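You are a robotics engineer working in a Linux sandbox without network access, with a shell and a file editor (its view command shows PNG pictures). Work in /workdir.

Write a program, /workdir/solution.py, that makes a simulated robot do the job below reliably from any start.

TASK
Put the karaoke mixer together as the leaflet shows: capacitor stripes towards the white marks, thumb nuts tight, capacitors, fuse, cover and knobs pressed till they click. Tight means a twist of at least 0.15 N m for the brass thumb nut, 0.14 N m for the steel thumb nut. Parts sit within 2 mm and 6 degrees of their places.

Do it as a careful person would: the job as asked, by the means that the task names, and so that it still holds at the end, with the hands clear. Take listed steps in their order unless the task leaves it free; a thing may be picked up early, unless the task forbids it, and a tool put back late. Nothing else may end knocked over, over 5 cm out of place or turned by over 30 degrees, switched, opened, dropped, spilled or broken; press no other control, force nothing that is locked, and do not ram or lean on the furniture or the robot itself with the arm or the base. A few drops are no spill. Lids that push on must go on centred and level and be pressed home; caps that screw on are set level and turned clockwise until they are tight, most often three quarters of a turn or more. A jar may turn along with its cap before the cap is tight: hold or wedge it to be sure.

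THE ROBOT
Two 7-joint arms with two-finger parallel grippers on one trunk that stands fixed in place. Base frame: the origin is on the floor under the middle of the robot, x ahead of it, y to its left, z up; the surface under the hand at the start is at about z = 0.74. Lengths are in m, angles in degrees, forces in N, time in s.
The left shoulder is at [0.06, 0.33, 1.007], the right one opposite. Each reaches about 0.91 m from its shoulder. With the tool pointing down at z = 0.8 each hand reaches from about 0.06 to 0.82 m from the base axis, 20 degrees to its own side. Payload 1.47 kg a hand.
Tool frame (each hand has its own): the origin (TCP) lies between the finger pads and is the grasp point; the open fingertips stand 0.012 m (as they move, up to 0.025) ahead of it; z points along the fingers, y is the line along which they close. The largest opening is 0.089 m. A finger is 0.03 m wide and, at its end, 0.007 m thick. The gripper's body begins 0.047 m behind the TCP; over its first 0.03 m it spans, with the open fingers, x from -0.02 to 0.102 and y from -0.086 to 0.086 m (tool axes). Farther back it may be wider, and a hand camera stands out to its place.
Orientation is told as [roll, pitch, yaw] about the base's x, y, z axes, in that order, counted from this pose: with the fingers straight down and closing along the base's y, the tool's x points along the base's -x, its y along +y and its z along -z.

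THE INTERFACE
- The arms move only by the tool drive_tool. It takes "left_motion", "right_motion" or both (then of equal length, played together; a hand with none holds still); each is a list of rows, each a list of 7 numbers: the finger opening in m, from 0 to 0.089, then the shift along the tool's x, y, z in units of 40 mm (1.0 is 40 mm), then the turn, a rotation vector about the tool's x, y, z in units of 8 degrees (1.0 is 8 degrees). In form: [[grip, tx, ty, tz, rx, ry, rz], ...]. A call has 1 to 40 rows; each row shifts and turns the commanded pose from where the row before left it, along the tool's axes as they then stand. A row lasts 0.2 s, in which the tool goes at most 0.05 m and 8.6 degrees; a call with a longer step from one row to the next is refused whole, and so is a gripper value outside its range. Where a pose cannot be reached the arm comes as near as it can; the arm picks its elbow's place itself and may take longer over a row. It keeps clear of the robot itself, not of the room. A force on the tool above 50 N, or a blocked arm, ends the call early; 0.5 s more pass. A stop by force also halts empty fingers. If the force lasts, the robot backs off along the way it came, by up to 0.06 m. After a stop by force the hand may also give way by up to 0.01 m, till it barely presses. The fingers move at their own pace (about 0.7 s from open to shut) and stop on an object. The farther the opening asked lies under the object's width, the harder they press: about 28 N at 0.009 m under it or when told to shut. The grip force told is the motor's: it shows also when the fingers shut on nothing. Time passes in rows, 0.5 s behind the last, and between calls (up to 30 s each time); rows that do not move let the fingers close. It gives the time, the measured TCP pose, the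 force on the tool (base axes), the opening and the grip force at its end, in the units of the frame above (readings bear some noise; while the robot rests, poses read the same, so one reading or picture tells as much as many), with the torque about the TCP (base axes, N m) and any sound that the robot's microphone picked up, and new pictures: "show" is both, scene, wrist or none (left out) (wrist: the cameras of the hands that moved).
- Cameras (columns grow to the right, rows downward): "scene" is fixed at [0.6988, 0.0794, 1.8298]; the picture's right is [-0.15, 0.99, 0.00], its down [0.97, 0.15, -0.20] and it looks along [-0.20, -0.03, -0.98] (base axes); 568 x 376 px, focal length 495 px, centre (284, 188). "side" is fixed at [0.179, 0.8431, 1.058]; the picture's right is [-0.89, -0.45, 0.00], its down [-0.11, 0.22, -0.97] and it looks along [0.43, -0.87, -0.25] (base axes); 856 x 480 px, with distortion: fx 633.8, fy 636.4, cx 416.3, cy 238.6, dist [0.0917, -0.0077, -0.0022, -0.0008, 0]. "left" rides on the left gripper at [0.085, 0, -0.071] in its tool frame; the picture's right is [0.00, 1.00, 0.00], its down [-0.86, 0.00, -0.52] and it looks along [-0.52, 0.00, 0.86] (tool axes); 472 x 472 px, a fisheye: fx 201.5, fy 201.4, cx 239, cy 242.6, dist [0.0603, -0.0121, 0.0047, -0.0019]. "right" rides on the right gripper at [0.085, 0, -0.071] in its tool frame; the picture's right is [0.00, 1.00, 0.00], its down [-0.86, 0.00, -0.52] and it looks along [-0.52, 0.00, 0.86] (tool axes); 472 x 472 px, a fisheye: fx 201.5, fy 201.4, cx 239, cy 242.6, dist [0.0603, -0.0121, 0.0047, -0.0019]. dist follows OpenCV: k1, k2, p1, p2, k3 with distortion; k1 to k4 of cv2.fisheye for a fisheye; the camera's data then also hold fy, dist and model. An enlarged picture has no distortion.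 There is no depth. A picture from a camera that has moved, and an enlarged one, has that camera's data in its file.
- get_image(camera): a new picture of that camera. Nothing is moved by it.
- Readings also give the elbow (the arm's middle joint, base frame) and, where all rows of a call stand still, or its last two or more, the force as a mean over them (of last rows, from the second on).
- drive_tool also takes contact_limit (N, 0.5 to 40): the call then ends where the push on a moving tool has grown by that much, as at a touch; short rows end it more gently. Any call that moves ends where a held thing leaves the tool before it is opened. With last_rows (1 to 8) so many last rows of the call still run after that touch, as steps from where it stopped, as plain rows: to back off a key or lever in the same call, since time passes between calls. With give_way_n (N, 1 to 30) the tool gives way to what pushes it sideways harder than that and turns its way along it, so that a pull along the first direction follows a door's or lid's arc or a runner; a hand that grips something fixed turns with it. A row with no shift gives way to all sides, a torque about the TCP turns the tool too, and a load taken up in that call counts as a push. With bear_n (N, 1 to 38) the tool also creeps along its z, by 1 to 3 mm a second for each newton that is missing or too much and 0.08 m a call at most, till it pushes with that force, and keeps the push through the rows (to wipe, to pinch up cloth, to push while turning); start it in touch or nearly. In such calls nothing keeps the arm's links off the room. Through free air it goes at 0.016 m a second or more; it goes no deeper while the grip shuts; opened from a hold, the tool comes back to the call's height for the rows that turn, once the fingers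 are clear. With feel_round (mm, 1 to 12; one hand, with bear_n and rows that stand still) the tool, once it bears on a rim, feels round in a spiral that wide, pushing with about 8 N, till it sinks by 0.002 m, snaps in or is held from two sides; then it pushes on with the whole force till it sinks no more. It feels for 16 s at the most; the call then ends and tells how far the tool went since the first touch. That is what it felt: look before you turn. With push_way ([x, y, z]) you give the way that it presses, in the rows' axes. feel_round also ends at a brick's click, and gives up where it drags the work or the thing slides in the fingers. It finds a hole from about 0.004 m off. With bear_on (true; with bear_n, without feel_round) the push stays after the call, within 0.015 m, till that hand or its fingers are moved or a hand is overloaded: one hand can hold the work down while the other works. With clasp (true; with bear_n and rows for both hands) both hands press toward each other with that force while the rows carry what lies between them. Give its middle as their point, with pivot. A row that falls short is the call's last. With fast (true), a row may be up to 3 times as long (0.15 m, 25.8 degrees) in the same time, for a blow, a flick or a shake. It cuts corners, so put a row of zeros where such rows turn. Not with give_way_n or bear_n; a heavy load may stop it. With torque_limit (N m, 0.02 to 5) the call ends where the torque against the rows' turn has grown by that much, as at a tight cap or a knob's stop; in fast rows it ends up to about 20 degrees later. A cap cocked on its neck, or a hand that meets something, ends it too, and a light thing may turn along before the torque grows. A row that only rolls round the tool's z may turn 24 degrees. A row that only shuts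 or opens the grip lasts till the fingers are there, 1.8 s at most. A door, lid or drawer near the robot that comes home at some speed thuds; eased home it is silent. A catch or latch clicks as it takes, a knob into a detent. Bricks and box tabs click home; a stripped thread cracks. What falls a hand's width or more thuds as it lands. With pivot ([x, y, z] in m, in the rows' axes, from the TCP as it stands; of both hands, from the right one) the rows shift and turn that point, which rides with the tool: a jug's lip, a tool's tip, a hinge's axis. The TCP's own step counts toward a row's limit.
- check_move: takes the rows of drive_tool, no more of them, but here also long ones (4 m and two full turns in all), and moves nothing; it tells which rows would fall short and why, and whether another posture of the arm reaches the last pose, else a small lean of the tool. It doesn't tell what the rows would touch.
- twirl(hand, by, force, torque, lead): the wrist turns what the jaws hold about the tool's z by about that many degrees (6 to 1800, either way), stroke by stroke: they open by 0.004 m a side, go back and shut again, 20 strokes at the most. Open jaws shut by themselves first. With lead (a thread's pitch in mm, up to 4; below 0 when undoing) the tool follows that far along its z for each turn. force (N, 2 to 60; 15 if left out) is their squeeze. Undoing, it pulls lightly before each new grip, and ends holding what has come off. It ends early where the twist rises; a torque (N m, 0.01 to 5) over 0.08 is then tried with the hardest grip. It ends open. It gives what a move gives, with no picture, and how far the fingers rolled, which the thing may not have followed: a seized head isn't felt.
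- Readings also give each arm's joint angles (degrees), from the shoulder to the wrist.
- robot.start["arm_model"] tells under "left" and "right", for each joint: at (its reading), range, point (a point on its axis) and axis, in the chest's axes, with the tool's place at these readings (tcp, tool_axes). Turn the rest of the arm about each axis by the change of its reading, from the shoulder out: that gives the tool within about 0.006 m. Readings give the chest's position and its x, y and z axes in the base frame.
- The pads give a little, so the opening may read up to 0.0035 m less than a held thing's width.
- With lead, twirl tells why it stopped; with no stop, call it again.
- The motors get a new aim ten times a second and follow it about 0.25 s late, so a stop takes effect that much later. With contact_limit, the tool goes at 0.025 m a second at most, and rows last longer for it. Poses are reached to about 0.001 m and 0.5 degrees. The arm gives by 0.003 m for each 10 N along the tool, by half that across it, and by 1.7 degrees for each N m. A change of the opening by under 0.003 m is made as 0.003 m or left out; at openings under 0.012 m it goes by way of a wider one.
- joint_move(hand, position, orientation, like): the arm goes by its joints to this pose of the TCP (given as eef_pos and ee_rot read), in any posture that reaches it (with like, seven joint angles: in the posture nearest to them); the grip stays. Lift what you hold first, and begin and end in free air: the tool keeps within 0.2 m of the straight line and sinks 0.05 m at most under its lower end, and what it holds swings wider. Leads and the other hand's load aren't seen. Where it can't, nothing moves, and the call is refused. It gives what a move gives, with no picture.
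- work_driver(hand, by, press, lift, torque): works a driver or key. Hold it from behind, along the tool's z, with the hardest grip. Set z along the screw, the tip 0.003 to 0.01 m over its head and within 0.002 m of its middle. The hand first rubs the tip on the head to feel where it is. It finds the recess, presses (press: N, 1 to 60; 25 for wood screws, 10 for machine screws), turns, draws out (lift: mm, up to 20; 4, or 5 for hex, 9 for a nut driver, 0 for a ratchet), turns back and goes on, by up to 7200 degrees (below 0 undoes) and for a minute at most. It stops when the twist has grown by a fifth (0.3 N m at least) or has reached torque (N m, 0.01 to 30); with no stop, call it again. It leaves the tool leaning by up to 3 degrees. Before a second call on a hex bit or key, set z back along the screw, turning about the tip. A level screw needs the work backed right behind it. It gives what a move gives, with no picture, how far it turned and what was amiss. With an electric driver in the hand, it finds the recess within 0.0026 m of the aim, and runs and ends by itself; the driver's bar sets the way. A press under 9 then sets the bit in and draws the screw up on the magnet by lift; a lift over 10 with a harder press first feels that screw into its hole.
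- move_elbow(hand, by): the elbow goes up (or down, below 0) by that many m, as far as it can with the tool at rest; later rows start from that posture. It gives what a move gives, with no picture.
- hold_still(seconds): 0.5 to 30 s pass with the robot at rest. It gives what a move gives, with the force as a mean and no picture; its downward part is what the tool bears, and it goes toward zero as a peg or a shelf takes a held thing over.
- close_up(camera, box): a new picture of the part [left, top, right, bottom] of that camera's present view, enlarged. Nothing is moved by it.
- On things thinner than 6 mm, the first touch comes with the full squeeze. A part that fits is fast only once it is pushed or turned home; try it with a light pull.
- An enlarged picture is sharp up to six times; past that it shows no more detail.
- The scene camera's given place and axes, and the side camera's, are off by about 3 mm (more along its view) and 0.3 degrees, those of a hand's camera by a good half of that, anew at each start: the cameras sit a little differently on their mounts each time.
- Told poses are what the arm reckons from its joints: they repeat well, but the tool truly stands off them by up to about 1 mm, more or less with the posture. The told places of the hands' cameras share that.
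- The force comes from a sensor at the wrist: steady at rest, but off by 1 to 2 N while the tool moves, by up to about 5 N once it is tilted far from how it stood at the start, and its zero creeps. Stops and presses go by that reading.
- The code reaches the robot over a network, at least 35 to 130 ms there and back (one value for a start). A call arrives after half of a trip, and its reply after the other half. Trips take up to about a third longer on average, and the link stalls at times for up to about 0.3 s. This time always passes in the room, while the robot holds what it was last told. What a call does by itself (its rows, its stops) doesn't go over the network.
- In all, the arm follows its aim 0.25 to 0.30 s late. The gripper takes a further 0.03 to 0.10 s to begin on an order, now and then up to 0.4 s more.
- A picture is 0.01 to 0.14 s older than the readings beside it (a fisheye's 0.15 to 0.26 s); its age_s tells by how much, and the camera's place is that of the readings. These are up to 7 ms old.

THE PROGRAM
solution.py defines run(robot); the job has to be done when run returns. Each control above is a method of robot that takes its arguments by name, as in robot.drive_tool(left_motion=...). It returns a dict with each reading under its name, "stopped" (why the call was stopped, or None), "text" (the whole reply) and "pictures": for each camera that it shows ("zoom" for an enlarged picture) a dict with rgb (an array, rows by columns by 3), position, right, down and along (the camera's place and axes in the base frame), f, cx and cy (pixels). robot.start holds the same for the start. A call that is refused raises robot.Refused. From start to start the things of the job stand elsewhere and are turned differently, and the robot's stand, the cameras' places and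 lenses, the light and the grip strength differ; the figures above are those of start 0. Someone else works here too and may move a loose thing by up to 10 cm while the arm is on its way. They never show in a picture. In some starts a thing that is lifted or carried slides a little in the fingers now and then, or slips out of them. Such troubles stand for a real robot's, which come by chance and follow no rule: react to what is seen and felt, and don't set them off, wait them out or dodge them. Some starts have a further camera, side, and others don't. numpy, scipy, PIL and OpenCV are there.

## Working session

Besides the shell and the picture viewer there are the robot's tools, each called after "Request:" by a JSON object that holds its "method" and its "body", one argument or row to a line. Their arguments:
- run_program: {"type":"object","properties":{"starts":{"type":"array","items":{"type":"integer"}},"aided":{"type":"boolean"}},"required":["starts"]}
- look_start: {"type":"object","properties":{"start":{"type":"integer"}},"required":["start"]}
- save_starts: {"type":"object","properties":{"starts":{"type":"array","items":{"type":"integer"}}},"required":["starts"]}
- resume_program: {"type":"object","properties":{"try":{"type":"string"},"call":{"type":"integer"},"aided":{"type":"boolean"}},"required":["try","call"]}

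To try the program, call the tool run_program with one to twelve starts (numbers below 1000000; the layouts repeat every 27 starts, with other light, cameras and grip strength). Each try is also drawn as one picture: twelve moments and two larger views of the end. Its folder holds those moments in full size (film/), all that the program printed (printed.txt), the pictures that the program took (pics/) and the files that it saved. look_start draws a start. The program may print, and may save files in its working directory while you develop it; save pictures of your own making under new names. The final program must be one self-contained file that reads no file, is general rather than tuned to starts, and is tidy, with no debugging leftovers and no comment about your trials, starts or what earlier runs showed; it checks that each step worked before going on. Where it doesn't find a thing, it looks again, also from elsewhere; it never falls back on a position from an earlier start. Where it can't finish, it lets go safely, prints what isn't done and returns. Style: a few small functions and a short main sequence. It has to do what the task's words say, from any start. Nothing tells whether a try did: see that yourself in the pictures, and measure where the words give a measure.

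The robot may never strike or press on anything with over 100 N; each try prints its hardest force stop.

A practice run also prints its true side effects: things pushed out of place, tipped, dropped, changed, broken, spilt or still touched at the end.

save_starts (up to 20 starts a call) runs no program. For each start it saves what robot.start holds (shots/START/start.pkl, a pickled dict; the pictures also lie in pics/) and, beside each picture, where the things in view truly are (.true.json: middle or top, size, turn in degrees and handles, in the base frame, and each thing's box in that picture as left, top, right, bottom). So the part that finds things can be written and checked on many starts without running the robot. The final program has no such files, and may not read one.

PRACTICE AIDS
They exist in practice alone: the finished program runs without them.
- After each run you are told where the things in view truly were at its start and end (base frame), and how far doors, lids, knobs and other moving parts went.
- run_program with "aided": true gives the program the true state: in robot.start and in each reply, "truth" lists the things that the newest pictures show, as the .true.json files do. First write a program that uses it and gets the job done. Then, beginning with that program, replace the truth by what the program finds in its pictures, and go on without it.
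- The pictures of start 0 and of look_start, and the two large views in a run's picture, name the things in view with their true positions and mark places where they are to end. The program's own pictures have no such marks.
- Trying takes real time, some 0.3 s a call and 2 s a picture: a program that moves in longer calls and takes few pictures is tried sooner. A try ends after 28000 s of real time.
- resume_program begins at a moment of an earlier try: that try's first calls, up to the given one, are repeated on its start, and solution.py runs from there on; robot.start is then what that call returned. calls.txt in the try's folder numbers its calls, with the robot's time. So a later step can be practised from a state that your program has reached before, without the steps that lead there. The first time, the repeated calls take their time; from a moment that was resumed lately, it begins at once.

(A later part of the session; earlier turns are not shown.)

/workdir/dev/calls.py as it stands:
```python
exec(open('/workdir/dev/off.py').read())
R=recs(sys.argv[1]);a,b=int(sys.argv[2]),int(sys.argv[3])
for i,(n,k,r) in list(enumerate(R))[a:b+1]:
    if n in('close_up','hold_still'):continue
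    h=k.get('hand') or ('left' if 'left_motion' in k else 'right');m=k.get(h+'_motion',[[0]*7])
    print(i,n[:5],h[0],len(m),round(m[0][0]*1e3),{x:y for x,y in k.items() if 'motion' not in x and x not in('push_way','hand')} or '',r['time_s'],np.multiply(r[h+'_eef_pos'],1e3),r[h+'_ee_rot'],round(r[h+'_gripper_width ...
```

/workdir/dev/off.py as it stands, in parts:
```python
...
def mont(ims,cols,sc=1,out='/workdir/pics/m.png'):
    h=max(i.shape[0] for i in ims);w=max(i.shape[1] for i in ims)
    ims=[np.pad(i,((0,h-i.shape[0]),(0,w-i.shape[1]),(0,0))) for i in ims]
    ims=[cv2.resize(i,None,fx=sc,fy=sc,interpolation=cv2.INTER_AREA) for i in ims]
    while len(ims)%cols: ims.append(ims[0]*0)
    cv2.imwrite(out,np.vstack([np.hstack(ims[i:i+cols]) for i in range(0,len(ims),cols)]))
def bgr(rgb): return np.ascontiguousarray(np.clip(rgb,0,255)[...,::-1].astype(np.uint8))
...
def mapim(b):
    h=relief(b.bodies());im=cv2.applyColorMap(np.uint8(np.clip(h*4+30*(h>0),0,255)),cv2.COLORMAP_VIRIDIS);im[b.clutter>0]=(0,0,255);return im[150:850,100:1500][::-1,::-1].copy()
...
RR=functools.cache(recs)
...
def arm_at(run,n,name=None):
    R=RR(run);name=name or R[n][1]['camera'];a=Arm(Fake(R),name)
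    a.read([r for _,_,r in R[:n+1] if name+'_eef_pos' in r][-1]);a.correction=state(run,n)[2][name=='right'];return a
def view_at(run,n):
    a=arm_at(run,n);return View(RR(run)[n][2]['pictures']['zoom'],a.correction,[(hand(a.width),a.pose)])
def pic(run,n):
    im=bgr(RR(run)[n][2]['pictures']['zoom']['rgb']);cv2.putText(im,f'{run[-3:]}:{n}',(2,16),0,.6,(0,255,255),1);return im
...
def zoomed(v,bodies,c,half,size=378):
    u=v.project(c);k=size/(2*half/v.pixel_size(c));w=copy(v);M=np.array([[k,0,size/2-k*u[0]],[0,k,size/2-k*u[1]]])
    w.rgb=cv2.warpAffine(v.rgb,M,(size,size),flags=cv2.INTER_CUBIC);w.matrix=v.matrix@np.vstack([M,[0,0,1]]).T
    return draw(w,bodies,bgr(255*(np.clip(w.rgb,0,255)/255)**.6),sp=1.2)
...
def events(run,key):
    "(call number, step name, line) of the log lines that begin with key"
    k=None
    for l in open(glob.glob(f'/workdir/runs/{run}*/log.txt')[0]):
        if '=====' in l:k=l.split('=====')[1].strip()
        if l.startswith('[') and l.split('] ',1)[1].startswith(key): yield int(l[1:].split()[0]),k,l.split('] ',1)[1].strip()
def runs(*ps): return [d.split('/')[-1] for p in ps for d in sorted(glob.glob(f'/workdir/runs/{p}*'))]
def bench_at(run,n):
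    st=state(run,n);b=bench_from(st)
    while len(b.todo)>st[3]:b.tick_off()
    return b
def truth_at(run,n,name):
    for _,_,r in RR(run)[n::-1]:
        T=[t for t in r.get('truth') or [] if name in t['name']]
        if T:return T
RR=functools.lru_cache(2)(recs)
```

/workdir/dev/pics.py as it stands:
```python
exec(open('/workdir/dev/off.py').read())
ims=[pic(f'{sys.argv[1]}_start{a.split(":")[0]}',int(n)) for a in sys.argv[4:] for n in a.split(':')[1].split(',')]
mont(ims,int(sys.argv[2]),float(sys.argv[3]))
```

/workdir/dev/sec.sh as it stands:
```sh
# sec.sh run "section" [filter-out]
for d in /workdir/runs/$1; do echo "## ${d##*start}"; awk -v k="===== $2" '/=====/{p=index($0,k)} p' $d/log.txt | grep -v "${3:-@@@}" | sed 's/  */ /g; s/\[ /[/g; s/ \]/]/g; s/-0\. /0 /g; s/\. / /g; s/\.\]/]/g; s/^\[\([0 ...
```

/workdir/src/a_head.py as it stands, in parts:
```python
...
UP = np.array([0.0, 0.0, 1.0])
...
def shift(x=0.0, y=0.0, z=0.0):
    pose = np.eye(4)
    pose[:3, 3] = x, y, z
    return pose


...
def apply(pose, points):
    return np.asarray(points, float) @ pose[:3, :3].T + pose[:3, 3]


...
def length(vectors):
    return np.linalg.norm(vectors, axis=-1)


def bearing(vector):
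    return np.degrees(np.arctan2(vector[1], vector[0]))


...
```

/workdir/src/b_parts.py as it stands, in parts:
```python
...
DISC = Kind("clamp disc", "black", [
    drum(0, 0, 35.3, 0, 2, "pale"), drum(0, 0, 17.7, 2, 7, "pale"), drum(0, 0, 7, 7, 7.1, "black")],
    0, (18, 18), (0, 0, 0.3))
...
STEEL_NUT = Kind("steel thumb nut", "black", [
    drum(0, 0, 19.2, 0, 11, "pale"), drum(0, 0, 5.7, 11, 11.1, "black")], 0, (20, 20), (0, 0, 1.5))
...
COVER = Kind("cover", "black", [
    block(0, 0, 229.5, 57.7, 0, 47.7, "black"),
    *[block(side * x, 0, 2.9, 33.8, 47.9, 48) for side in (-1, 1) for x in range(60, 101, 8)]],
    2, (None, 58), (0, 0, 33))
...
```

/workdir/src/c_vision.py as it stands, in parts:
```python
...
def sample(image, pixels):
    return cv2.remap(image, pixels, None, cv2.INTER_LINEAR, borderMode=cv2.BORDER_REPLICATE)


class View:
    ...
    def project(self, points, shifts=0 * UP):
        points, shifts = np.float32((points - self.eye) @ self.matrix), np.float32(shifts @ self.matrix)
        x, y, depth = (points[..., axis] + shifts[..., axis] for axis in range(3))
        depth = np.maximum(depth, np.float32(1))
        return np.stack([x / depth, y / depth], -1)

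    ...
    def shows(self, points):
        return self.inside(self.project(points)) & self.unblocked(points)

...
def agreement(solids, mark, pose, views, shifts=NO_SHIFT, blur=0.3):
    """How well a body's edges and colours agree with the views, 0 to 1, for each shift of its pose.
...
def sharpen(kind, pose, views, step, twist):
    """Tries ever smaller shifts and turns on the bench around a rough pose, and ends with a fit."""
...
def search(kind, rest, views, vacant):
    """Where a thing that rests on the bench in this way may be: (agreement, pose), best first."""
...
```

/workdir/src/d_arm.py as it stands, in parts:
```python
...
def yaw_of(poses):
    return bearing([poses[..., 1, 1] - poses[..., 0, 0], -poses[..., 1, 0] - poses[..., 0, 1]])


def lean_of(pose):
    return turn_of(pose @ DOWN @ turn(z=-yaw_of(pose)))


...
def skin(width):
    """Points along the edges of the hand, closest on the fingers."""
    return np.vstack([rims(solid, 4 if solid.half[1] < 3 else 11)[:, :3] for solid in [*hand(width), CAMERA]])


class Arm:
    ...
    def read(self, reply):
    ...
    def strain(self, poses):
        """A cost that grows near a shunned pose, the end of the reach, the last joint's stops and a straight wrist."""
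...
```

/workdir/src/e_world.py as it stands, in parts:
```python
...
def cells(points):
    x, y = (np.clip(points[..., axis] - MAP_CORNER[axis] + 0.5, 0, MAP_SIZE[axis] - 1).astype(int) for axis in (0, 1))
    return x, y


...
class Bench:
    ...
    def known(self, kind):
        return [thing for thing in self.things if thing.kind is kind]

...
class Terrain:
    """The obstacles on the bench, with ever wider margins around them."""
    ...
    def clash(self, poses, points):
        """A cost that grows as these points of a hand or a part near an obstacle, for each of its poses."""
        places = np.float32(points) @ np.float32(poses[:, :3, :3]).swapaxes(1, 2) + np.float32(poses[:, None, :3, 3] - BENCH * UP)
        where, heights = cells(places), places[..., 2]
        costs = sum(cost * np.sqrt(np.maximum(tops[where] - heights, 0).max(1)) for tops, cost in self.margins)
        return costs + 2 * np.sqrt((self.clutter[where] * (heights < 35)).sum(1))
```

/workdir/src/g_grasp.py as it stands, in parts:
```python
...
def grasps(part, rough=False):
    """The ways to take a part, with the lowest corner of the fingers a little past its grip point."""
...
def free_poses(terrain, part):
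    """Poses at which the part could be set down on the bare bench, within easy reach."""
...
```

```bash
cd /workdir && cat > /tmp/a.py <<'X'
exec(open('/workdir/dev/off.py').read())
ims=[]
for run in('021_start143','021_start153'):
    R=RR(run);N=[i for i,(n,k,r) in enumerate(R[:49]) if n=='close_up'][:12];vs=[view_at(run,i) for i in N]
    T={t['name']+str(t['centre']):t for _,_,r in R[:49] for t in r.get('truth') or [] if 'disc' in t['name'] or 'steel' in t['name']}
    for t in T.values():
        P=shift(*np.multiply(t['centre'][:2],1e3),740)
        print(t['name'],P[:2,3],[(K.name,sharpen(K,P,vs,3,5)[0].round(2)) for K in(DISC,STEEL_NUT)])
        if 'disc' in t['name']:ims+=[zoomed(v,[],P[:3,3],40,250) for v in vs if v.shows(P[None,:3,3])[0]]
    for K in(DISC,STEEL_NUT):print(K.name,[(s.round(2).item(),p[:2,3].round()) for s,p in search(K,np.eye(4),vs,lambda p:True)][:5])
mont(ims,4)
X
python3 /tmp/a.py | sed 's/np.float64//g;s/array//g'
```

```text
clamp disc [795. 484.] [('clamp disc', (0.64)), ('steel thumb nut', (0.64))]
steel thumb nut [641. 242.] [('clamp disc', (0.48)), ('steel thumb nut', (0.64))]
steel thumb nut [805. 268.] [('clamp disc', (0.54)), ('steel thumb nut', (0.61))]
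clamp disc [(0.65, ([795., 483.])), (0.53, ([1007., -175.])), (0.53, ([807., 264.])), (0.53, ([ 537., -349.])), (0.52, ([ 537., -350.]))]
steel thumb nut [(0.68, ([793., 485.])), (0.62, ([804., 268.])), (0.56, ([543., 240.])), (0.56, ([1003., -180.])), (0.53, ([542., 301.]))]
clamp disc [705. 347.] [('clamp disc', (0.65)), ('steel thumb nut', (0.66))]
steel thumb nut [476. 183.] [('clamp disc', (0.51)), ('steel thumb nut', (0.65))]
steel thumb nut [474.  97.] [('clamp disc', (0.45)), ('steel thumb nut', (0.56))]
clamp disc [(0.65, ([705., 348.])), (0.55, ([495., -64.])), (0.55, ([495., -64.])), (0.55, ([495., -63.])), (0.54, ([ 655., -418.]))]
steel thumb nut [(0.65, ([704., 349.])), (0.56, ([473.,  97.])), (0.51, ([ 572., -108.])), (0.51, ([ 572., -108.])), (0.51, ([ 572., -108.]))]
```

View /workdir/pics/m.png

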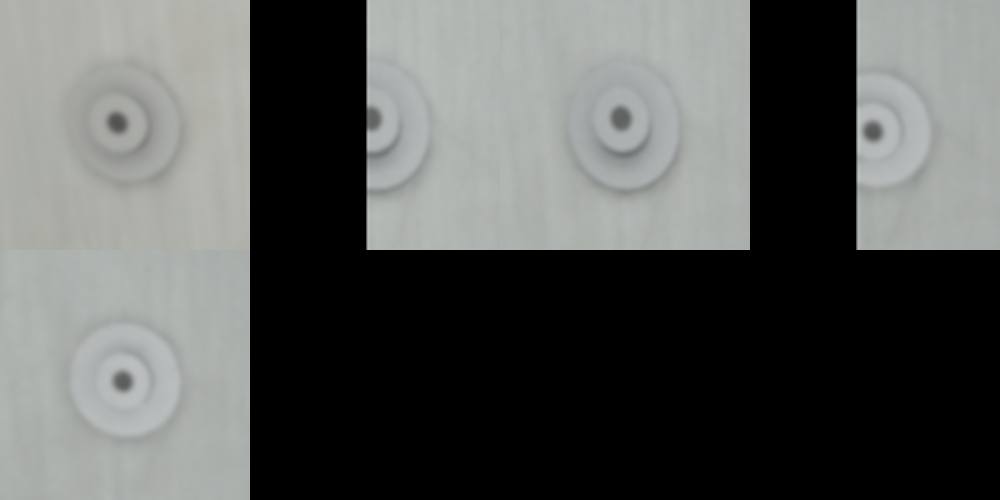

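```bash
cd /workdir && cat > /tmp/a.py <<'X'
exec(open('/workdir/dev/off.py').read())
S=defaultdict(list)
for run in runs('017','018','021'):
    for n,k,l in events(run,'inspect'):
        if k not in('clamp disc','steel thumb nut'):continue
        v=view_at(run,n);a=arm_at(run,n);p=apply(a.pose,60*UP)
        T=[t for t in truth_at(run,n,'') if 'disc' in t['name'] or 'steel' in t['name']]
        if not T: continue
        t=min(T,key=lambda t:length((np.multiply(t['centre'],1e3)-p)[:2]))
        P=shift(*np.multiply(t['centre'][:2],1e3),740)
        if not v.shows(P[None,:3,3])[0] or t['centre'][2]>.75:continue
        for K in(DISC,STEEL_NUT):
            s,Q=sharpen(K,P,[v],3,5);S[t['name'],K.name].append((s,agreement(K.solids,None,Q,[v])[0]))
for k,s in S.items():print(k,len(s),np.quantile(s,[0,.1,.5,.9,1],axis=0).T.ravel())
X
python3 /tmp/a.py; grep -h "] inspect" runs/01[78]*/log.txt runs/021*/log.txt | awk '{k=$4; for(i=4;i<=NF;i++) if ($i ~ /^0\.[0-9]+$/) {print k,$i*100; break}}' | sort -k1,1 -k2,2n | awk '{if(c[$1]++<11)a[$1]=a[$1]" "$2} END {for (k in a) print k,c[k],":",a[k]}'
```

```text
('clamp disc', 'clamp disc') 22 [0.76 0.78 0.85 0.87 0.9  0.55 0.66 0.71 0.77 0.8 ]
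('clamp disc', 'steel thumb nut') 22 [0.59 0.6  0.65 0.7  0.73 0.2  0.26 0.35 0.46 0.5 ]
('steel thumb nut', 'clamp disc') 55 [0.39 0.44 0.5  0.57 0.59 0.05 0.1  0.15 0.19 0.24]
('steel thumb nut', 'steel thumb nut') 55 [0.63 0.68 0.75 0.79 0.83 0.37 0.48 0.62 0.69 0.74]
heat 28 :  25 29 72 73 73 74 75 75 76 76 76
tone 19 :  71 71 73 74 74 74 74 74 75 75 76
capacitor 57 :  25 33 33 67 71 72 74 74 74 74 75
transformer 24 :  27 62 62 63 64 65 65 66 66 66 66
radio 20 :  62 64 73 75 76 76 83 86 87 89 89
steel 55 :  25 26 27 27 30 38 43 51 58 63 64
clamp 34 :  26 31 44 48 48 50 50 55 57 59 59
silver 16 :  72 74 74 74 74 75 75 75 76 76 76
fuse 39 :  81 85 85 86 86 87 87 88 88 88 89
cover 23 :  56 57 57 58 59 59 59 59 59 60 60
chassis 6 :  29 35 59 60 63 64
black 50 :  14 75 75 75 76 76 76 76 76 76 77
face 24 :  77 78 79 80 80 80 81 81 81 82 82
brass 23 :  70 70 70 71 72 73 74 74 77 77 78
```

```bash
cd /workdir && grep -v "elbow\|found" runs/021_start144/log.txt | sed -n 1,32p | cut -c1-140; sh dev/sec.sh '021_start144' "fuse" "elbow"| head -40;  sh dev/sec.sh '021_start144' "steel" "elbow" | head -50
```

```text
[37 76] calibrated right [-1.3  1.7 -0.5] [-0.1 -0.   0. ] [695.1 -30.8 740. ] [0.7, 0.77, 0.65]
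[49 93] calibrated left [-0.5 -0.4  1.4] [ 0.1 -0.1 -0.1] [695.4 -30.6 740. ] [0.67, 0.73, 0.69]
[49 93] missing [] 
[55 122] inspect chassis 0.63 [-0.7 -0.4  0. ] 0.1
[55 122] pull [-14.  42.   0.] 4.304629676659877
[57 126] at pick [-0.7  0.2 -0.2]
[58 127] gripped 6.0 6
[65 133] inspect chassis 0.29 [ 6.1  2.6 -0. ] -2.2
[70 142] SETBACK the chassis is not where it was seen
[70 142] missing [] 
[75 154] inspect chassis 0.64 [-0.4 -0.3  0. ] 0.0
[75 154] pull [-14.  42.   0.] 3.125567028210588
[77 158] at pick [ 0.3 -0.3 -0.5]
[78 159] gripped 6.0 6
[85 166] inspect chassis 0.35 [ 5.9 -2.2 -0. ] -3.9
[90 175] SETBACK the chassis is not where it was seen
[90 175] missing [] 
[90 175] ===== transformer 
[90 175] plan left 2.5 direct yaw 90 156 lean [-8.  0.] 57
[93 181] inspect transformer 0.67 [0.3 0.7 0. ] -0.0
[93 181] plan left 2.2 direct yaw 90 156 lean [-8.  0.] 57
[95 184] at pick [-0.5  0.6 -0.1]
[96 185] gripped 47.2 48
[101 191] in hand 0 [ 0.3  0.  -0. ] [-0. -0. -0.] 0.56 47.2
[101 191] mixer 0.66 [0.3 0.1 0. ] -0.0
[103 197] lowered [ 0.1 -0.2 -0.1]
[103 197] SUNK 0 [ 0.1 -0.2 -0.1]
[109 201] mixer 0.66 [0.1 0.1 0. ] -0.0
[109 201] CHECK transformer 0 [ 0.  -0.1 -0.3] [0. 0. 0.] 0.62
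[109 201] ===== clamp disc 
[109 201] plan left 33.2 [695. 175. 740.] yaw 165 165 lean [ -7.8 -29. ] 27
[112 206] inspect clamp disc 0.88 [0.3 1.  0. ] -0.0
## 144
223 ===== fuse 
223 plan right 41.0 [730 -175 742.8] yaw 163 -120 lean [-1.2 -3.8] 29
226 inspect fuse 0.92 [-0.4 -0.9 -0] -0.4
226 plan right 40.1 [730 -175 742.8] yaw 162 -120 lean [-1.2 -3.8] 29
228 at pick [-0.1 -0.5 0.8]
229 gripped 20.0 20.0
232 lowered [-0.3 -0.2 9.9]
234 plan right 16.6 direct yaw 150 96 lean [-32 -55.4] 28
237 inspect fuse 0.9 [-0.3 0.4 -0] -0.6
237 plan right 15.6 direct yaw 149 96 lean [-32.6 -55.1] 28
238 > drive_tool stopped in row 5 (right hand): the force on the tool passed its limit at 50 N (the readings are from after the
238 SETBACK the right hand did not get to its place
240 ===== fuse 
240 plan right 23.4 direct yaw 149 96 lean [-32.6 -55.1] 28
244 inspect fuse 0.88 [0 0.2 -0] 0.1
244 plan right 23.4 direct yaw 149 96 lean [-32.5 -55.1] 28
246 SETBACK the right hand did not get to its place
249 ===== fuse 
249 plan right 31.2 direct yaw 149 96 lean [-32.5 -55.1] 28
252 inspect fuse 0.91 [-0.2 0.1 -0] -0.1
252 plan right 31.1 direct yaw 149 96 lean [-32.6 -55.1] 28
254 SETBACK the right hand did not get to its place
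257 ===== fuse 
257 plan right 38.9 direct yaw 149 96 lean [-32.6 -55.1] 28
260 inspect fuse 0.9 [-0.1 -0.1 -0] -0.1
260 plan right 38.9 direct yaw 149 96 lean [-32.7 -55] 28
262 SETBACK the right hand did not get to its place
265 ===== fuse 
265 plan right 42.8 [590 -105 742.8] yaw -121 -120 lean [3.4 -2] 29
268 inspect fuse 0.92 [0.3 0.2 -0] -0.1
268 plan right 42.9 [590 -105 742.8] yaw -121 -120 lean [3.4 -2] 29
270 at pick [0.2 -0.6 0.9]
271 gripped 20.0 20.0
274 lowered [0.1 0 10.1]
276 plan right 19.1 direct yaw 150 96 lean [-32 -55.4] 28
279 inspect fuse 0.91 [-0.5 0.4 -0] 0.0
279 plan right 19.2 direct yaw 150 96 lean [-32 -55.4] 28
281 at pick [-0.5 0.1 -0.1]
282 gripped 18.8 19
## 144
414 ===== steel thumb nut 
414 plan left 16.0 direct yaw -180 156 lean [0 -1] 29
417 inspect steel thumb nut 0.75 [0.4 0.2 0] 0.0
417 plan left 15.0 direct yaw -180 156 lean [0 -1] 29
419 at pick [0.2 1 -0.2]
420 gripped 19.6 20
425 in hand 0 [-0.2 0 -0] [0 0 0] 0.6 19.6
425 mixer 0.58 [-0.1 -0.5 -0] -0.3
427 lowered [-1 -0.5 5.2]
427 SUNK 0 [-1 -0.5 5.2]
428 > twirl fingers rolled: 170.0|strokes: 2|stopped: the grip shut on nothing
428 twirled [4.3 -1.4 10.5] 166.0 156.0 184.6 0.0
430 > twirl fingers rolled: 350.0|strokes: 3|stopped: the grip shut on nothing
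430 twirled [-8 -4.4 5.4] 165.0 156.0 187.2 21.6
432 > twirl fingers rolled: 720.0|strokes: 6
432 twirled [-8.3 3.7 5.1] 156.0 156.0 179.7 28.400000000000002
434 > twirl fingers rolled: 720.0|strokes: 5
434 twirled [-5.2 4.1 5] -24.0 156.0 15.800000000000011 28.400000000000002
436 > twirl fingers rolled: 180.0|strokes: 2|stopped: the grip shut on nothing
436 twirled [-5.7 0.5 0.8] 156.0 156.0 180.1 22.4
438 > twirl fingers rolled: 0.0|strokes: 0|stopped: the jaws are shut, and hold nothing
438 twirled [-1 -1.7 1.1] 156.0 156.0 180.2 22.4
439 SETBACK it does not get tight
441 ===== steel thumb nut 
441 plan left 5.2 direct yaw 165 -114 lean [0 0] 29
444 inspect steel thumb nut 0.74 [0.4 0 0] 0.0
444 plan left 4.9 direct yaw 165 -114 lean [0 0] 29
446 at pick [0.4 -0.2 -0.5]
447 gripped 19.2 20
452 in hand 0 [0.4 0 -0] [0 0 0] 0.58 19.2
452 mixer 0.61 [4.2 1.9 -0] -2.6
454 lowered [0.5 -0.8 11.5]
454 before [651.9 98.3 812.7] [-0.6, -0.7, 1.5]
455 bore 8 {} [652.4 98.4 812.2] [-2.5, 0.9, 8.0]
456 eased [650.9 98.4 812.8] [-0.6, -0.8, 1.0]
457 lowered [1.1 0 11]
457 before [652 98.4 812.2] [-0.4, -0.4, 1.7]
458 bore 8 {} [652.1 98.4 812] [-2.1, 0.9, 8.2]
459 eased [651.5 98.4 812.2] [-0.3, -0.2, 1.6]
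460 lowered [0.2 0 10.9]
460 before [651.7 98.4 812.1] [-0.4, -0.4, 1.6]
461 > drive_tool the left tool went since the first touch: [-0.0028, 0.0014, -0.0009]|stopped in row 10 (left hand): it sank and bears again, or is he
461 bore 8 {'feel_round': 3} [649 99.7 811.1] [-0.4, -0.6, 1.2]
462 eased [649 99.8 811.9] [-0.8, -0.6, 0.7]
463 lowered [0.6 0.1 9.8]
463 SUNK 0 [-1.8 0.8 9.8]
463 SETBACK it does not go into its seat
466 lowered [-0.6 -0.6 10.2]
468 ===== steel thumb nut 
```

```bash
cd /workdir && python3 dev/calls.py 021_start144 57 60;python3 dev/calls.py 021_start144 78 79; echo; python3 dev/calls.py 021_start144 233 246 j; python3 dev/calls.py 021_start144 425 432 j; cat > /tmp/a.py <<'X'
exec(open('/workdir/dev/off.py').read())
R=RR('021_start144')
for i in(238,246):print(R[i][2]['text'][-420:])
print([(t['name'],t['centre'],t.get('yaw')) for i in (58,59,78,79) for t in truth_at('021_start144',i,'chassis')])
for i in(425,426,427,428,430,432,440):print(i,[(t['centre'],t.get('yaw'),t.get('tilt')) for t in truth_at('021_start144',i,'steel')][:2],[(t['centre'],t['yaw']) for t in truth_at('021_start144',i,'chassis')])
X
python3 /tmp/a.py; python3 dev/pics.py 021 3 0.8 144:237,424,425,451,452,226
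```

```text
57 drive r 2 15 {'contact_limit': 4} 125.8 [659.2 -31.4 774.2] [0.0, 4.3, 179.9] 15.2 0.1 [-0.1, -0.1, 0.0]
58 drive r 1 0  126.8 [659.2 -31.4 774.3] [0.1, 4.3, -179.8] 6.0 27.8 [-2.4, -1.3, 1.1]
59 drive r 3 0 {'contact_limit': 15} 128.3 [657.2 -22.2 774.4] [-0.1, 4.1, -178.1] 6.0 27.3 [-2.3, 4.1, 0.4]
60 drive r 1 14  129.8 [657.1 -22.4 774.5] [-0.1, 4.2, -178.0] 14.0 0.1 [-0.5, -0.2, 0.2]
78 drive r 1 0  159.3 [657.6 -22.1 774.5] [-0.1, 4.4, -178.1] 6.0 27.9 [-2.4, -2.1, 4.8]
79 drive r 3 0 {'contact_limit': 15} 161.1 [651.5  -5.  774.6] [-0.3, 4.1, -174.0] 6.0 28.0 [-3.3, 3.2, -0.1]

233 drive r 1 28  551.4 [ 720.1 -171.8  766.1] [0.0, 4.0, -120.0] 28.0 0.0 [  6  53   9  71  -5  52 -44]
234 drive r 5 28  553.0 [ 720.4 -171.4  825.5] [0.0, 4.0, -120.0] 28.0 0.1 [  6  48  10  70  -5  58 -44]
235 drive r 21 66  557.9 [ 702.1 -159.5  819.8] [0.2, 63.9, 150.2] 66.0 0.0 [ 78  69 -66 109 -25   6 104]
238 drive r 5 28  560.6 [ 702.1 -157.8  780.8] [-0.5, 64.1, 149.1] 28.0 0.1 [ 77  75 -65 106 -22   5 107]
239 drive r 1 36  561.6 [ 702.1 -157.8  780.8] [-0.5, 64.1, 149.1] 36.0 0.1 [ 77  75 -65 106 -22   5 107]
240 drive r 4 36  563.0 [ 702.2 -158.   822.9] [-0.5, 64.1, 149.1] 36.0 0.0 [ 78  69 -66 108 -23   7 104]
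241 move_ r 1 0 {'by': 0.2} 565.1 [ 702.4 -158.1  824.3] [-0.5, 64.2, 149.1] 36.0 0.1 [ 43  41 -20 102 -89  39 137]
242 drive r 3 66  566.3 [ 702.2 -157.8  819.9] [-0.6, 64.2, 149.1] 66.0 0.1 [ 43  41 -21 101 -89  39 138]
245 drive r 5 28  569.1 [ 703.  -157.7  779.7] [-1.4, 63.5, 147.9] 28.0 0.1 [ 43  47 -20  99 -90  39 142]
246 drive r 2 28  570.1 [ 703.8 -157.7  779.6] [-1.3, 63.4, 148.6] 28.0 0.0 [ 42  47 -20  99 -91  38 142]
426 drive l 4 9  832.6 [651.8  91.3 814.4] [-0.1, 0.7, 156.3] 19.6 27.4 [28 41 -8 83  6 54 -5]
427 drive l 6 9 {'contact_limit': 4} 833.8 [650.7  91.1 806.7] [-0.1, 0.5, 155.8] 19.6 27.2 [28 42 -8 83  6 54 -6]
428 twirl l 1 0 {'by': 720, 'force': 15, 'torque': 0.21, 'lead': 0.6} 853.7 [656.   90.2 812. ] [0.1, 1.0, 165.7] 0.0 23.0 [26 42 -6 82  5 54  4]
429 drive l 3 29  854.9 [651.5  91.8 803.2] [0.1, 1.0, 156.2] 28.8 0.0 [25 42 -4 84  4 52 -4]
430 twirl l 1 0 {'by': 720, 'force': 15, 'torque': 0.21, 'lead': 0.6} 888.1 [643.7  87.2 806.9] [0.2, 1.2, 165.5] 21.6 28.2 [23 40 -1 86  1 52  7]
431 drive l 3 29  889.3 [651.5  90.  803.1] [0.0, 0.9, 155.7] 29.6 1.3 [21 42  0 83  0 52 -2]
432 twirl l 1 0 {'by': 720, 'force': 15, 'torque': 0.21, 'lead': 0.6} 937.9 [643.4  95.3 806.6] [-0.1, 1.4, 155.8] 28.4 0.1 [18 39  3 87 -3 51  0]
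.6, 5.9, 107.9]
right_elbow: [0.1689, -0.0579, 1.0579]
right joints allow a turn about the tool's z of: [130.0, -310.0]
chest position: [0.0, -0.0002, 1.0068]
chest axes: [[1.0, 0.0, 0.0], [0.0, 1.0, 0.0], [0.0, 0.0, 1.0]]
stops so far: 1, the hardest at 50 N
stopped in row 5 (right hand): the force on the tool passed its limit at 50 N (the readings are from after the stop); the commanded pose is now the measured one
-1.2, 17.2]
right_moment: [0.88, 0.49, 0.28]
right_gripper_width: 0.028
right_finger_force: 0.0
right_joint angles: [42.9, 47.2, -20.4, 99.3, -91.5, 38.5, 142.5]
right_elbow: [0.2549, -0.1741, 1.17]
right joints allow a turn about the tool's z of: [30.0, -310.0]
chest position: [-0.0005, -0.0002, 1.0068]
chest axes: [[1.0, 0.0, 0.0005], [0.0, 1.0, -0.0001], [-0.0005, 0.0001, 1.0]]
stops so far: 1, the hardest at 50 N
[('mixer chassis', [0.696, -0.031, 0.764], -90.0), ('mixer chassis', [0.693, -0.021, 0.763], -88.0), ('mixer chassis', [0.693, -0.021, 0.763], -88.0), ('mixer chassis', [0.687, -0.001, 0.764], -84.0)]
425 [([0.643, 0.095, 0.799], -151.0, 1), ([0.732, 0.453, 0.745], 64.0, 0)] [([0.687, -0.002, 0.764], -84.0)]
426 [([0.643, 0.095, 0.792], -151.0, 0), ([0.732, 0.453, 0.745], 64.0, 0)] [([0.687, -0.002, 0.764], -84.0)]
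427 [([0.642, 0.095, 0.785], -151.0, 0), ([0.732, 0.453, 0.745], 64.0, 0)] [([0.686, -0.002, 0.764], -84.0)]
428 [([0.664, 0.088, 0.779], 44.0, 0), ([0.732, 0.453, 0.745], 64.0, 0)] [([0.686, -0.002, 0.764], -84.0)]
430 [([0.647, 0.085, 0.78], 159.0, 2), ([0.732, 0.453, 0.745], 64.0, 0)] [([0.687, -0.002, 0.764], -84.0)]
432 [([0.655, 0.09, 0.779], 131.0, 0), ([0.732, 0.453, 0.745], 64.0, 0)] [([0.688, -0.001, 0.764], -85.0)]
440 [([0.649, 0.087, 0.78], -42.0, 3), ([0.732, 0.453, 0.745], 64.0, 0)] [([0.69, 0.001, 0.764], -86.0)]
```

View /workdir/pics/m.png

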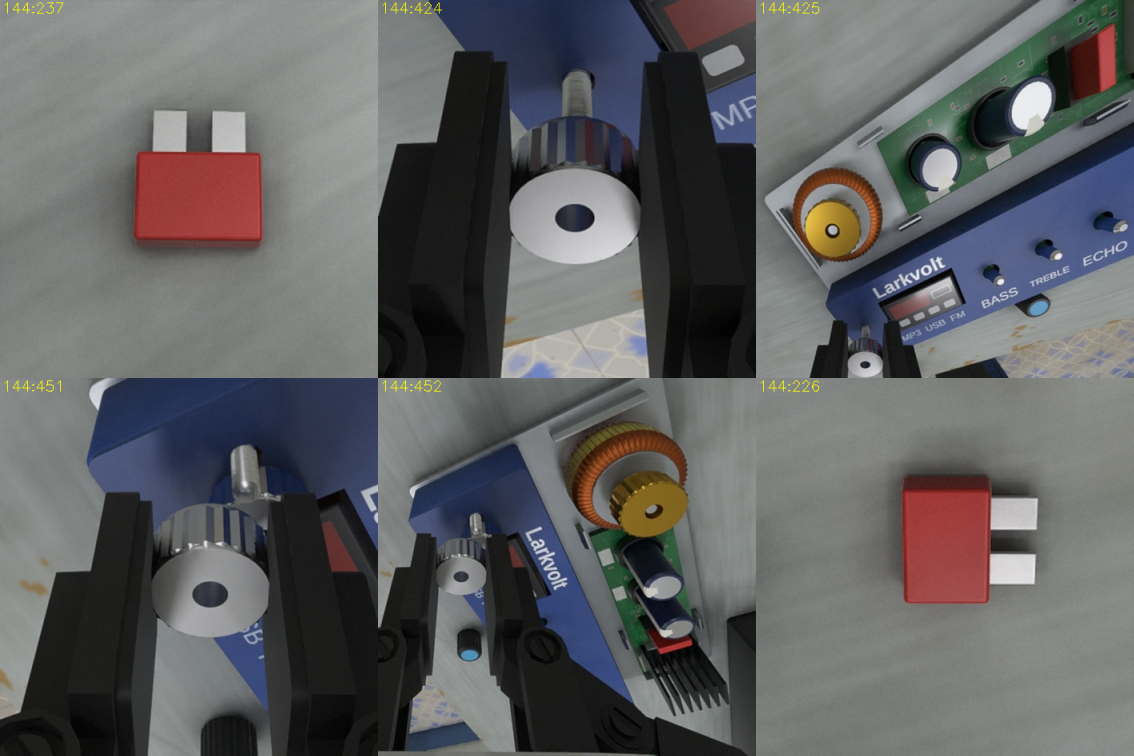

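```bash
cd /workdir && grep -v "elbow\|found" runs/021_start157/log.txt | awk -F'[[ ]' '($2>=205&&$2<=226)||($2>=488&&$2<=512)' | sed 's/  */ /g' | cut -c1-140; python3 dev/calls.py 021_start157 214 219;python3 dev/calls.py 021_start157 489 494 ; cat > /tmp/a.py <<'X'
exec(open('/workdir/dev/off.py').read())
print(RR('021_start144')[59][2]['text'][-200:])
R=RR('021_start157')
for i in(216,493):print([l for l in R[i][2]['text'].split('\n') if 'moment' in l or 'stopped' in l or 'joint a' in l])
print([(t['name'],t['centre'],t.get('yaw')) for i in (490,494,530) for t in truth_at('021_start157',i,'cover')],truth_at('021_start157',490,'leaflet'))
cv2.imwrite('/workdir/pics/m.png',mapim(bench_at('021_start157',490)))
X
python3 /tmp/a.py; ls runs/021_start157/film | head -20
```

```text
[205 524] inspect fuse 0.89 [ 0.5 1.1 -0. ] -2.0
[205 524] plan right 29.9 direct yaw -80 91 lean [59.1 10.6] 28
[207 527] at pick [0. 0.9 0.4]
[208 528] gripped 19.2 19
[213 537] in hand 0 [-0.2 -0. 0. ] [-0. -0. 0.] 0.61 19.2
[213 537] mixer 0.6 [0.6 1.2 0. ] -0.1
[215 540] lowered [-0.2 -0.3 6.8]
[215 540] before [717.3 -14.9 790.7] [0.2, -0.1, 0.8]
[216 543] > drive_tool heard: snap|stopped in row 8 (right hand): the force on the tool passed its limit at 50 N (the readings are from afte
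[216 543] bore 26 {} [715.6 -13.7 780.9] [0.7, 0.0, 0.7]
[217 544] eased [715.6 -13.7 780.9] [-0.1, 0.1, 2.2]
[217 544] SUNK 1 [-1.9 0.9 -3. ]
[223 549] mixer 0.62 [-0.4 0.4 -0. ] 0.0
[223 549] CHECK fuse 0 [0. 0.1 0.7] [-0. 0. -0.7] 0.6
[223 549] ===== heat sink 
[223 549] plan right 36.5 [ 765. -280. 740.] yaw -166 150 lean [ 9.7 -38.8] 35
[491 1213] inspect cover 0.6 [1.2 2.6 0. ] -0.1
[491 1213] plan right 67.4 [625. 315. 740.] yaw -83 -83 lean [ 56.6 -13.9] 71
[493 1220] at pick [ 4. 2.3 -2.3]
[493 1220] SETBACK the fingers met something on the way down
[495 1222] ===== cover 
[495 1222] plan right 75.4 [625. 315. 740.] yaw -83 -83 lean [ 56.6 -13.9] 71
[500 1229] inspect cover 0.59 [0.2 0.5 0. ] 0.2
[500 1229] plan right 75.5 [625. 315. 740.] yaw -83 -83 lean [ 56.7 -13.7] 71
[502 1235] at pick [ 4.1 2.1 -2.8]
[502 1235] SETBACK the fingers met something on the way down
[504 1237] ===== cover 
[504 1237] plan right 83.5 [625. 315. 740.] yaw -83 -83 lean [ 56.7 -13.7] 71
[508 1242] inspect cover 0.59 [ 0.4 -0.3 0. ] 0.1
[508 1242] plan right 83.6 [625. 315. 740.] yaw -83 -83 lean [ 56.7 -13.6] 71
[510 1248] at pick [ 3.5 2.1 -2.8]
[510 1248] SETBACK the fingers met something on the way down
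[512 1251] ===== cover 
[512 1251] plan right 91.6 [625. 315. 740.] yaw -83 -83 lean [ 56.7 -13.6] 71
214 drive r 4 8  539.2 [717.3 -14.6 792.8] [-0.3, -29.8, 90.3] 19.2 28.3 [0.1, -0.2, -0.1]
215 drive r 5 8 {'contact_limit': 4} 540.4 [717.3 -14.9 790.7] [-0.3, -29.9, 90.3] 19.2 28.1 [0.2, -0.1, 0.8]
216 drive r 10 8 {'bear_n': 26} 542.6 [715.6 -13.7 780.9] [-0.7, -31.2, 90.6] 18.7 28.0 [0.7, 0.0, 0.7]
217 drive r 4 8 {'bear_n': 1} 544.0 [715.6 -13.7 780.9] [-0.7, -31.2, 90.6] 18.7 28.3 [-0.1, 0.1, 2.2]
218 drive r 1 27  545.0 [715.8 -13.5 780.7] [-1.0, -30.8, 90.7] 26.8 0.1 [1.0, 0.3, 2.0]
219 drive r 5 27  546.7 [716.1 -13.5 827.9] [-1.0, -30.7, 90.7] 26.8 0.1 [0.3, -0.3, -0.2]
492 drive r 3 71  1217.6 [ 806.5 -138.1  819.7] [33.0, 51.2, -64.2] 70.7 0.0 [0.0, -0.2, -0.3]
493 drive r 2 71 {'contact_limit': 4} 1219.5 [ 807.6 -137.1  795.6] [33.2, 51.1, -63.7] 70.7 0.2 [0.0, 0.2, 0.2]
494 drive r 1 79  1220.5 [ 807.5 -137.2  795.8] [33.9, 50.9, -63.2] 78.5 0.0 [0.2, 0.1, 0.4]
 [-0.0001, 1.0, 0.0], [0.0, 0.0, 1.0]]
stopped in row 2 (right hand): the force on the tool changed by as much as was asked; the commanded pose now lies on the row's line, as far along as the tool got
['left_moment: [-0.09, 0.01, -0.01]', 'left_joint angles: [-25.4, -22.2, 9.8, 141.6, 4.2, 60.2, -153.7]', 'right_moment: [0.12, 0.02, -0.05]', 'right_joint angles: [33.5, 63.1, -28.7, 61.1, 64.1, 63.6, 78.3]', 'stopped in row 8 (right hand): the force on the tool passed its limit at 50 N (the readings are from after the stop); the commanded pose is now the measured one']
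['left_moment: [-0.11, 0.05, -0.02]', 'left_joint angles: [-8.1, -21.8, -6.3, 141.3, -2.6, 60.4, -147.8]', 'right_moment: [0.01, -0.02, -0.04]', 'right_joint angles: [-18.1, 80.0, 48.9, 51.1, 13.5, 48.7, -118.2]', "stopped in row 2 (right hand): the force on the tool changed by as much as was asked; the commanded pose now lies on the row's line, as far along as the tool got"]
00_0s.png
01_26s.png
02_82s.png
03_135s.png
04_169s.png
05_248s.png
06_387s.png
07_485s.png
08_601s.png
09_800s.png
10_1054s.png
11_1289s.pngTraceback (most recent call last):
  File "/tmp/a.py", line 5, in <module>
    print([(t['name'],t['centre'],t.get('yaw')) for i in (490,494,530) for t in truth_at('021_start157',i,'cover')],truth_at('021_start157',490,'leaflet'))
                                                                                ~~~~~~~~^^^^^^^^^^^^^^^^^^^^^^^^^^
TypeError: 'NoneType' object is not iterable
```

```bash
cd /workdir && cat > /tmp/a.py <<'X'
exec(open('/workdir/dev/off.py').read())
run='021_start157';b=bench_at(run,490);a=arm_at(run,493,'right')
im=mapim(b);P=apply(a.pose,skin(71));P=P[P[:,2]<800]
for p in P:cv2.circle(im,(int(699-p[1]),int(999-p[0])),0,(255,255,255),-1)
f=cv2.imread('/workdir/runs/021_start157/film/11_1289s.png')
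mont([im[0:500,400:1100],pic(run,490),pic(run,491),f],2,.7)
print(b.known(COVER)[0].pose,P[:,2].min(),[(t['name'],t['centre']) for t in RR(run)[493][2]['truth']][-6:])
X
python3 /tmp/a.py
```

```text
[[   0.01   -1.      0.    814.24]
 [   1.      0.01   -0.   -129.82]
 [   0.      0.      1.    740.  ]
 [   0.      0.      0.      1.  ]] 761.0930816343645 [('red fuse', [0.715, 0.008, 0.764]), ('steel thumb nut', [0.649, 0.149, 0.779]), ('steel thumb nut', [0.65, -0.053, 0.779]), ('black knob', [0.649, 0.068, 0.783]), ('black knob', [0.649, 0.012, 0.783]), ('black knob', [0.649, 0.04, 0.783])]
```

View /workdir/pics/m.png

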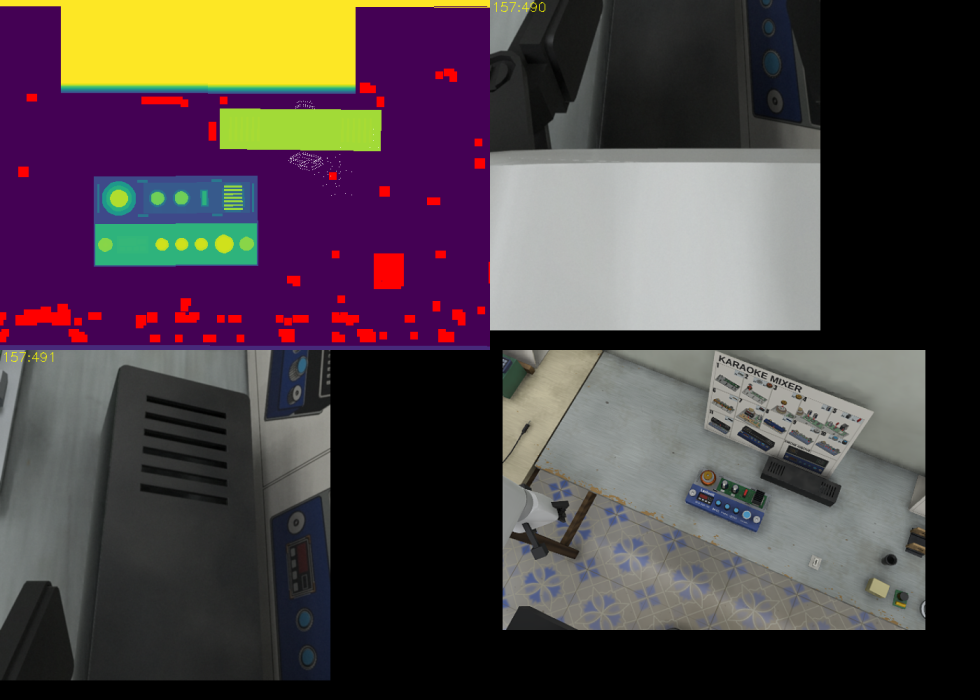

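```bash
cd /workdir && cat > /tmp/a.py <<'X'
exec(open('/workdir/dev/off.py').read())
run='021_start157';b=bench_at(run,490);part=b.known(COVER)[0];T=Terrain(b,part)
G=free_poses(T,part);print(len(G),[(int(g[0,3]),int(g[1,3]),round(bearing(g[:,0]))) for g in G if bearing(g[:,0])>=0][:60],len(skin(60)))
L=[]
for g in grasps(part,True):
    pick=(part.pose@g.approach)[None]
    for a in b.arms:
        s=a.strain(pick)[0]
        if s<100:L.append((g.cost+s+T.clash(pick,skin(g.opening))[0],g.cost,s,a.side,g.opening,yaw_of(pick[0]),*lean_of(pick[0])[:2]))
print(np.array(sorted(L)[:16]).round())
X
python3 /tmp/a.py; cat dev/tp.py
```

```text
108 [(695, 210, 0), (695, 210, 180), (730, 210, 0), (730, 210, 180), (695, 245, 150), (800, -140, 90), (800, 140, 90), (800, -175, 90), (800, 175, 90), (695, 280, 30), (625, 315, 90), (660, 315, 60), (660, 315, 120), (800, -210, 90), (800, 210, 90), (695, 315, 0), (695, 315, 30), (695, 315, 60), (695, 315, 180), (800, -245, 90), (800, 245, 90), (730, 315, 0), (730, 315, 30), (730, 315, 60), (730, 315, 180), (695, 350, 30), (695, 350, 60), (800, 280, 90), (765, 315, 0), (765, 315, 180), (730, 350, 0), (730, 350, 30), (730, 350, 60), (730, 350, 180), (800, 315, 90), (695, 385, 30), (695, 385, 60), (765, 350, 0), (765, 350, 30), (765, 350, 120), (765, 350, 150), (765, 350, 180), (730, 385, 0), (730, 385, 30), (730, 385, 60), (730, 385, 180), (835, 315, 150), (800, 350, 90), (800, 350, 150), (765, 385, 0), (765, 385, 30), (765, 385, 60), (765, 385, 120), (765, 385, 180), (730, 420, 30), (730, 420, 60), (730, 420, 90), (730, 420, 120), (870, 315, 150), (800, 385, 30)] 710
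[[ 14.  10.   5.  -1.  70. -86.  30. -15.]
 [ 14.   8.   6.  -1.  81. -87.  30. -11.]
 [ 15.  10.   5.  -1.  70. -87.  22. -15.]
 [ 15.  10.   5.  -1.  70.  94.  30. -15.]
 [ 15.   8.   6.  -1.  81.  93.  30. -11.]
 [ 15.   8.   6.  -1.  81. -88.  22. -12.]
 [ 15.  10.   5.  -1.  70.  93.  22. -15.]
 [ 15.   8.   6.  -1.  81. -86.  40. -10.]
 [ 15.  11.   4.  -1.  82. -86.  30. -15.]
 [ 15.  10.   5.  -1.  89. -87.  30. -11.]
 [ 15.   8.   6.  -1.  81.  92.  22. -12.]
 [ 15.  12.   3.  -1.  71. -87.  22. -19.]
 [ 15.  12.   3.  -1.  71. -85.  30. -18.]
 [ 15.  11.   4.  -1.  82. -87.  22. -15.]
 [ 15.  10.   5.  -1.  70. -85.  40. -14.]
 [ 15.  10.   5.  -1.  70. -89.  15. -16.]]
exec(open('/workdir/dev/off.py').read())
for s in sys.argv[1:]:
    b=bench_from(pickle.load(open(f'/workdir/dev/st/{s}.pkl','rb')));txt=f'{s}:';t0=time.time()
    p=pull_plan(b)
    if p: txt+=f' PULL{(p.goal-b.mixer.pose)[:2,3]} {p.cost:.0f}';b.mixer.pose=p.goal
    for st in STEPS:
        b.todo=[st]
        txt+=' '+st.kind.name[:3]
        try: part=[t for t in b.things if t.kind is st.kind][-1]
        except IndexError: txt+='?';continue
        for _ in range(3):
            try:p=choose(b,part,st)
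            except Setback: txt+='NONE';break
            txt+=f'{p.arm.name[0].upper()}{p.cost:.0f}'
            if p.direct:break
            part.pose=p.goal;txt+='>'
        b.things.remove(part)
        b.tick_off()
    print(txt,f'{time.time()-t0:.0f}s',flush=True)
```

```bash
cd /workdir && cat > /tmp/a.py <<'X'
exec(open('/workdir/dev/off.py').read())
ims=[]
for run in runs('021')+runs('018')[:3]:
    b=bench_at(run,50);R=RR(run);N=[i for i,(n,k,r) in enumerate(R[:49]) if n=='close_up'][:12]
    X,Y=np.mgrid[950:350:-2,700:-700:-2];P=np.stack([X,Y,0*X+740.],-1);acc=np.zeros((*X.shape,3));best=np.full(X.shape,1e9)
    for i in N:
        v=view_at(run,i);u=v.project(P);ok=v.shows(P.reshape(-1,3)).reshape(X.shape);d=length(P-v.eye);ok&=d<best;best[ok]=d[ok];acc[ok]=sample(v.rgb,u)[ok]
    im=bgr(acc);c=b.clutter[cells(P)];e=c-cv2.erode(c,np.ones((3,3)));im[e>0]=(0,0,255);cv2.putText(im,run[-3:],(2,20),0,.8,(0,255,255),2);ims.append(im)
mont(ims,3,.72)
X
python3 /tmp/a.py
```

```text
(no output)
```

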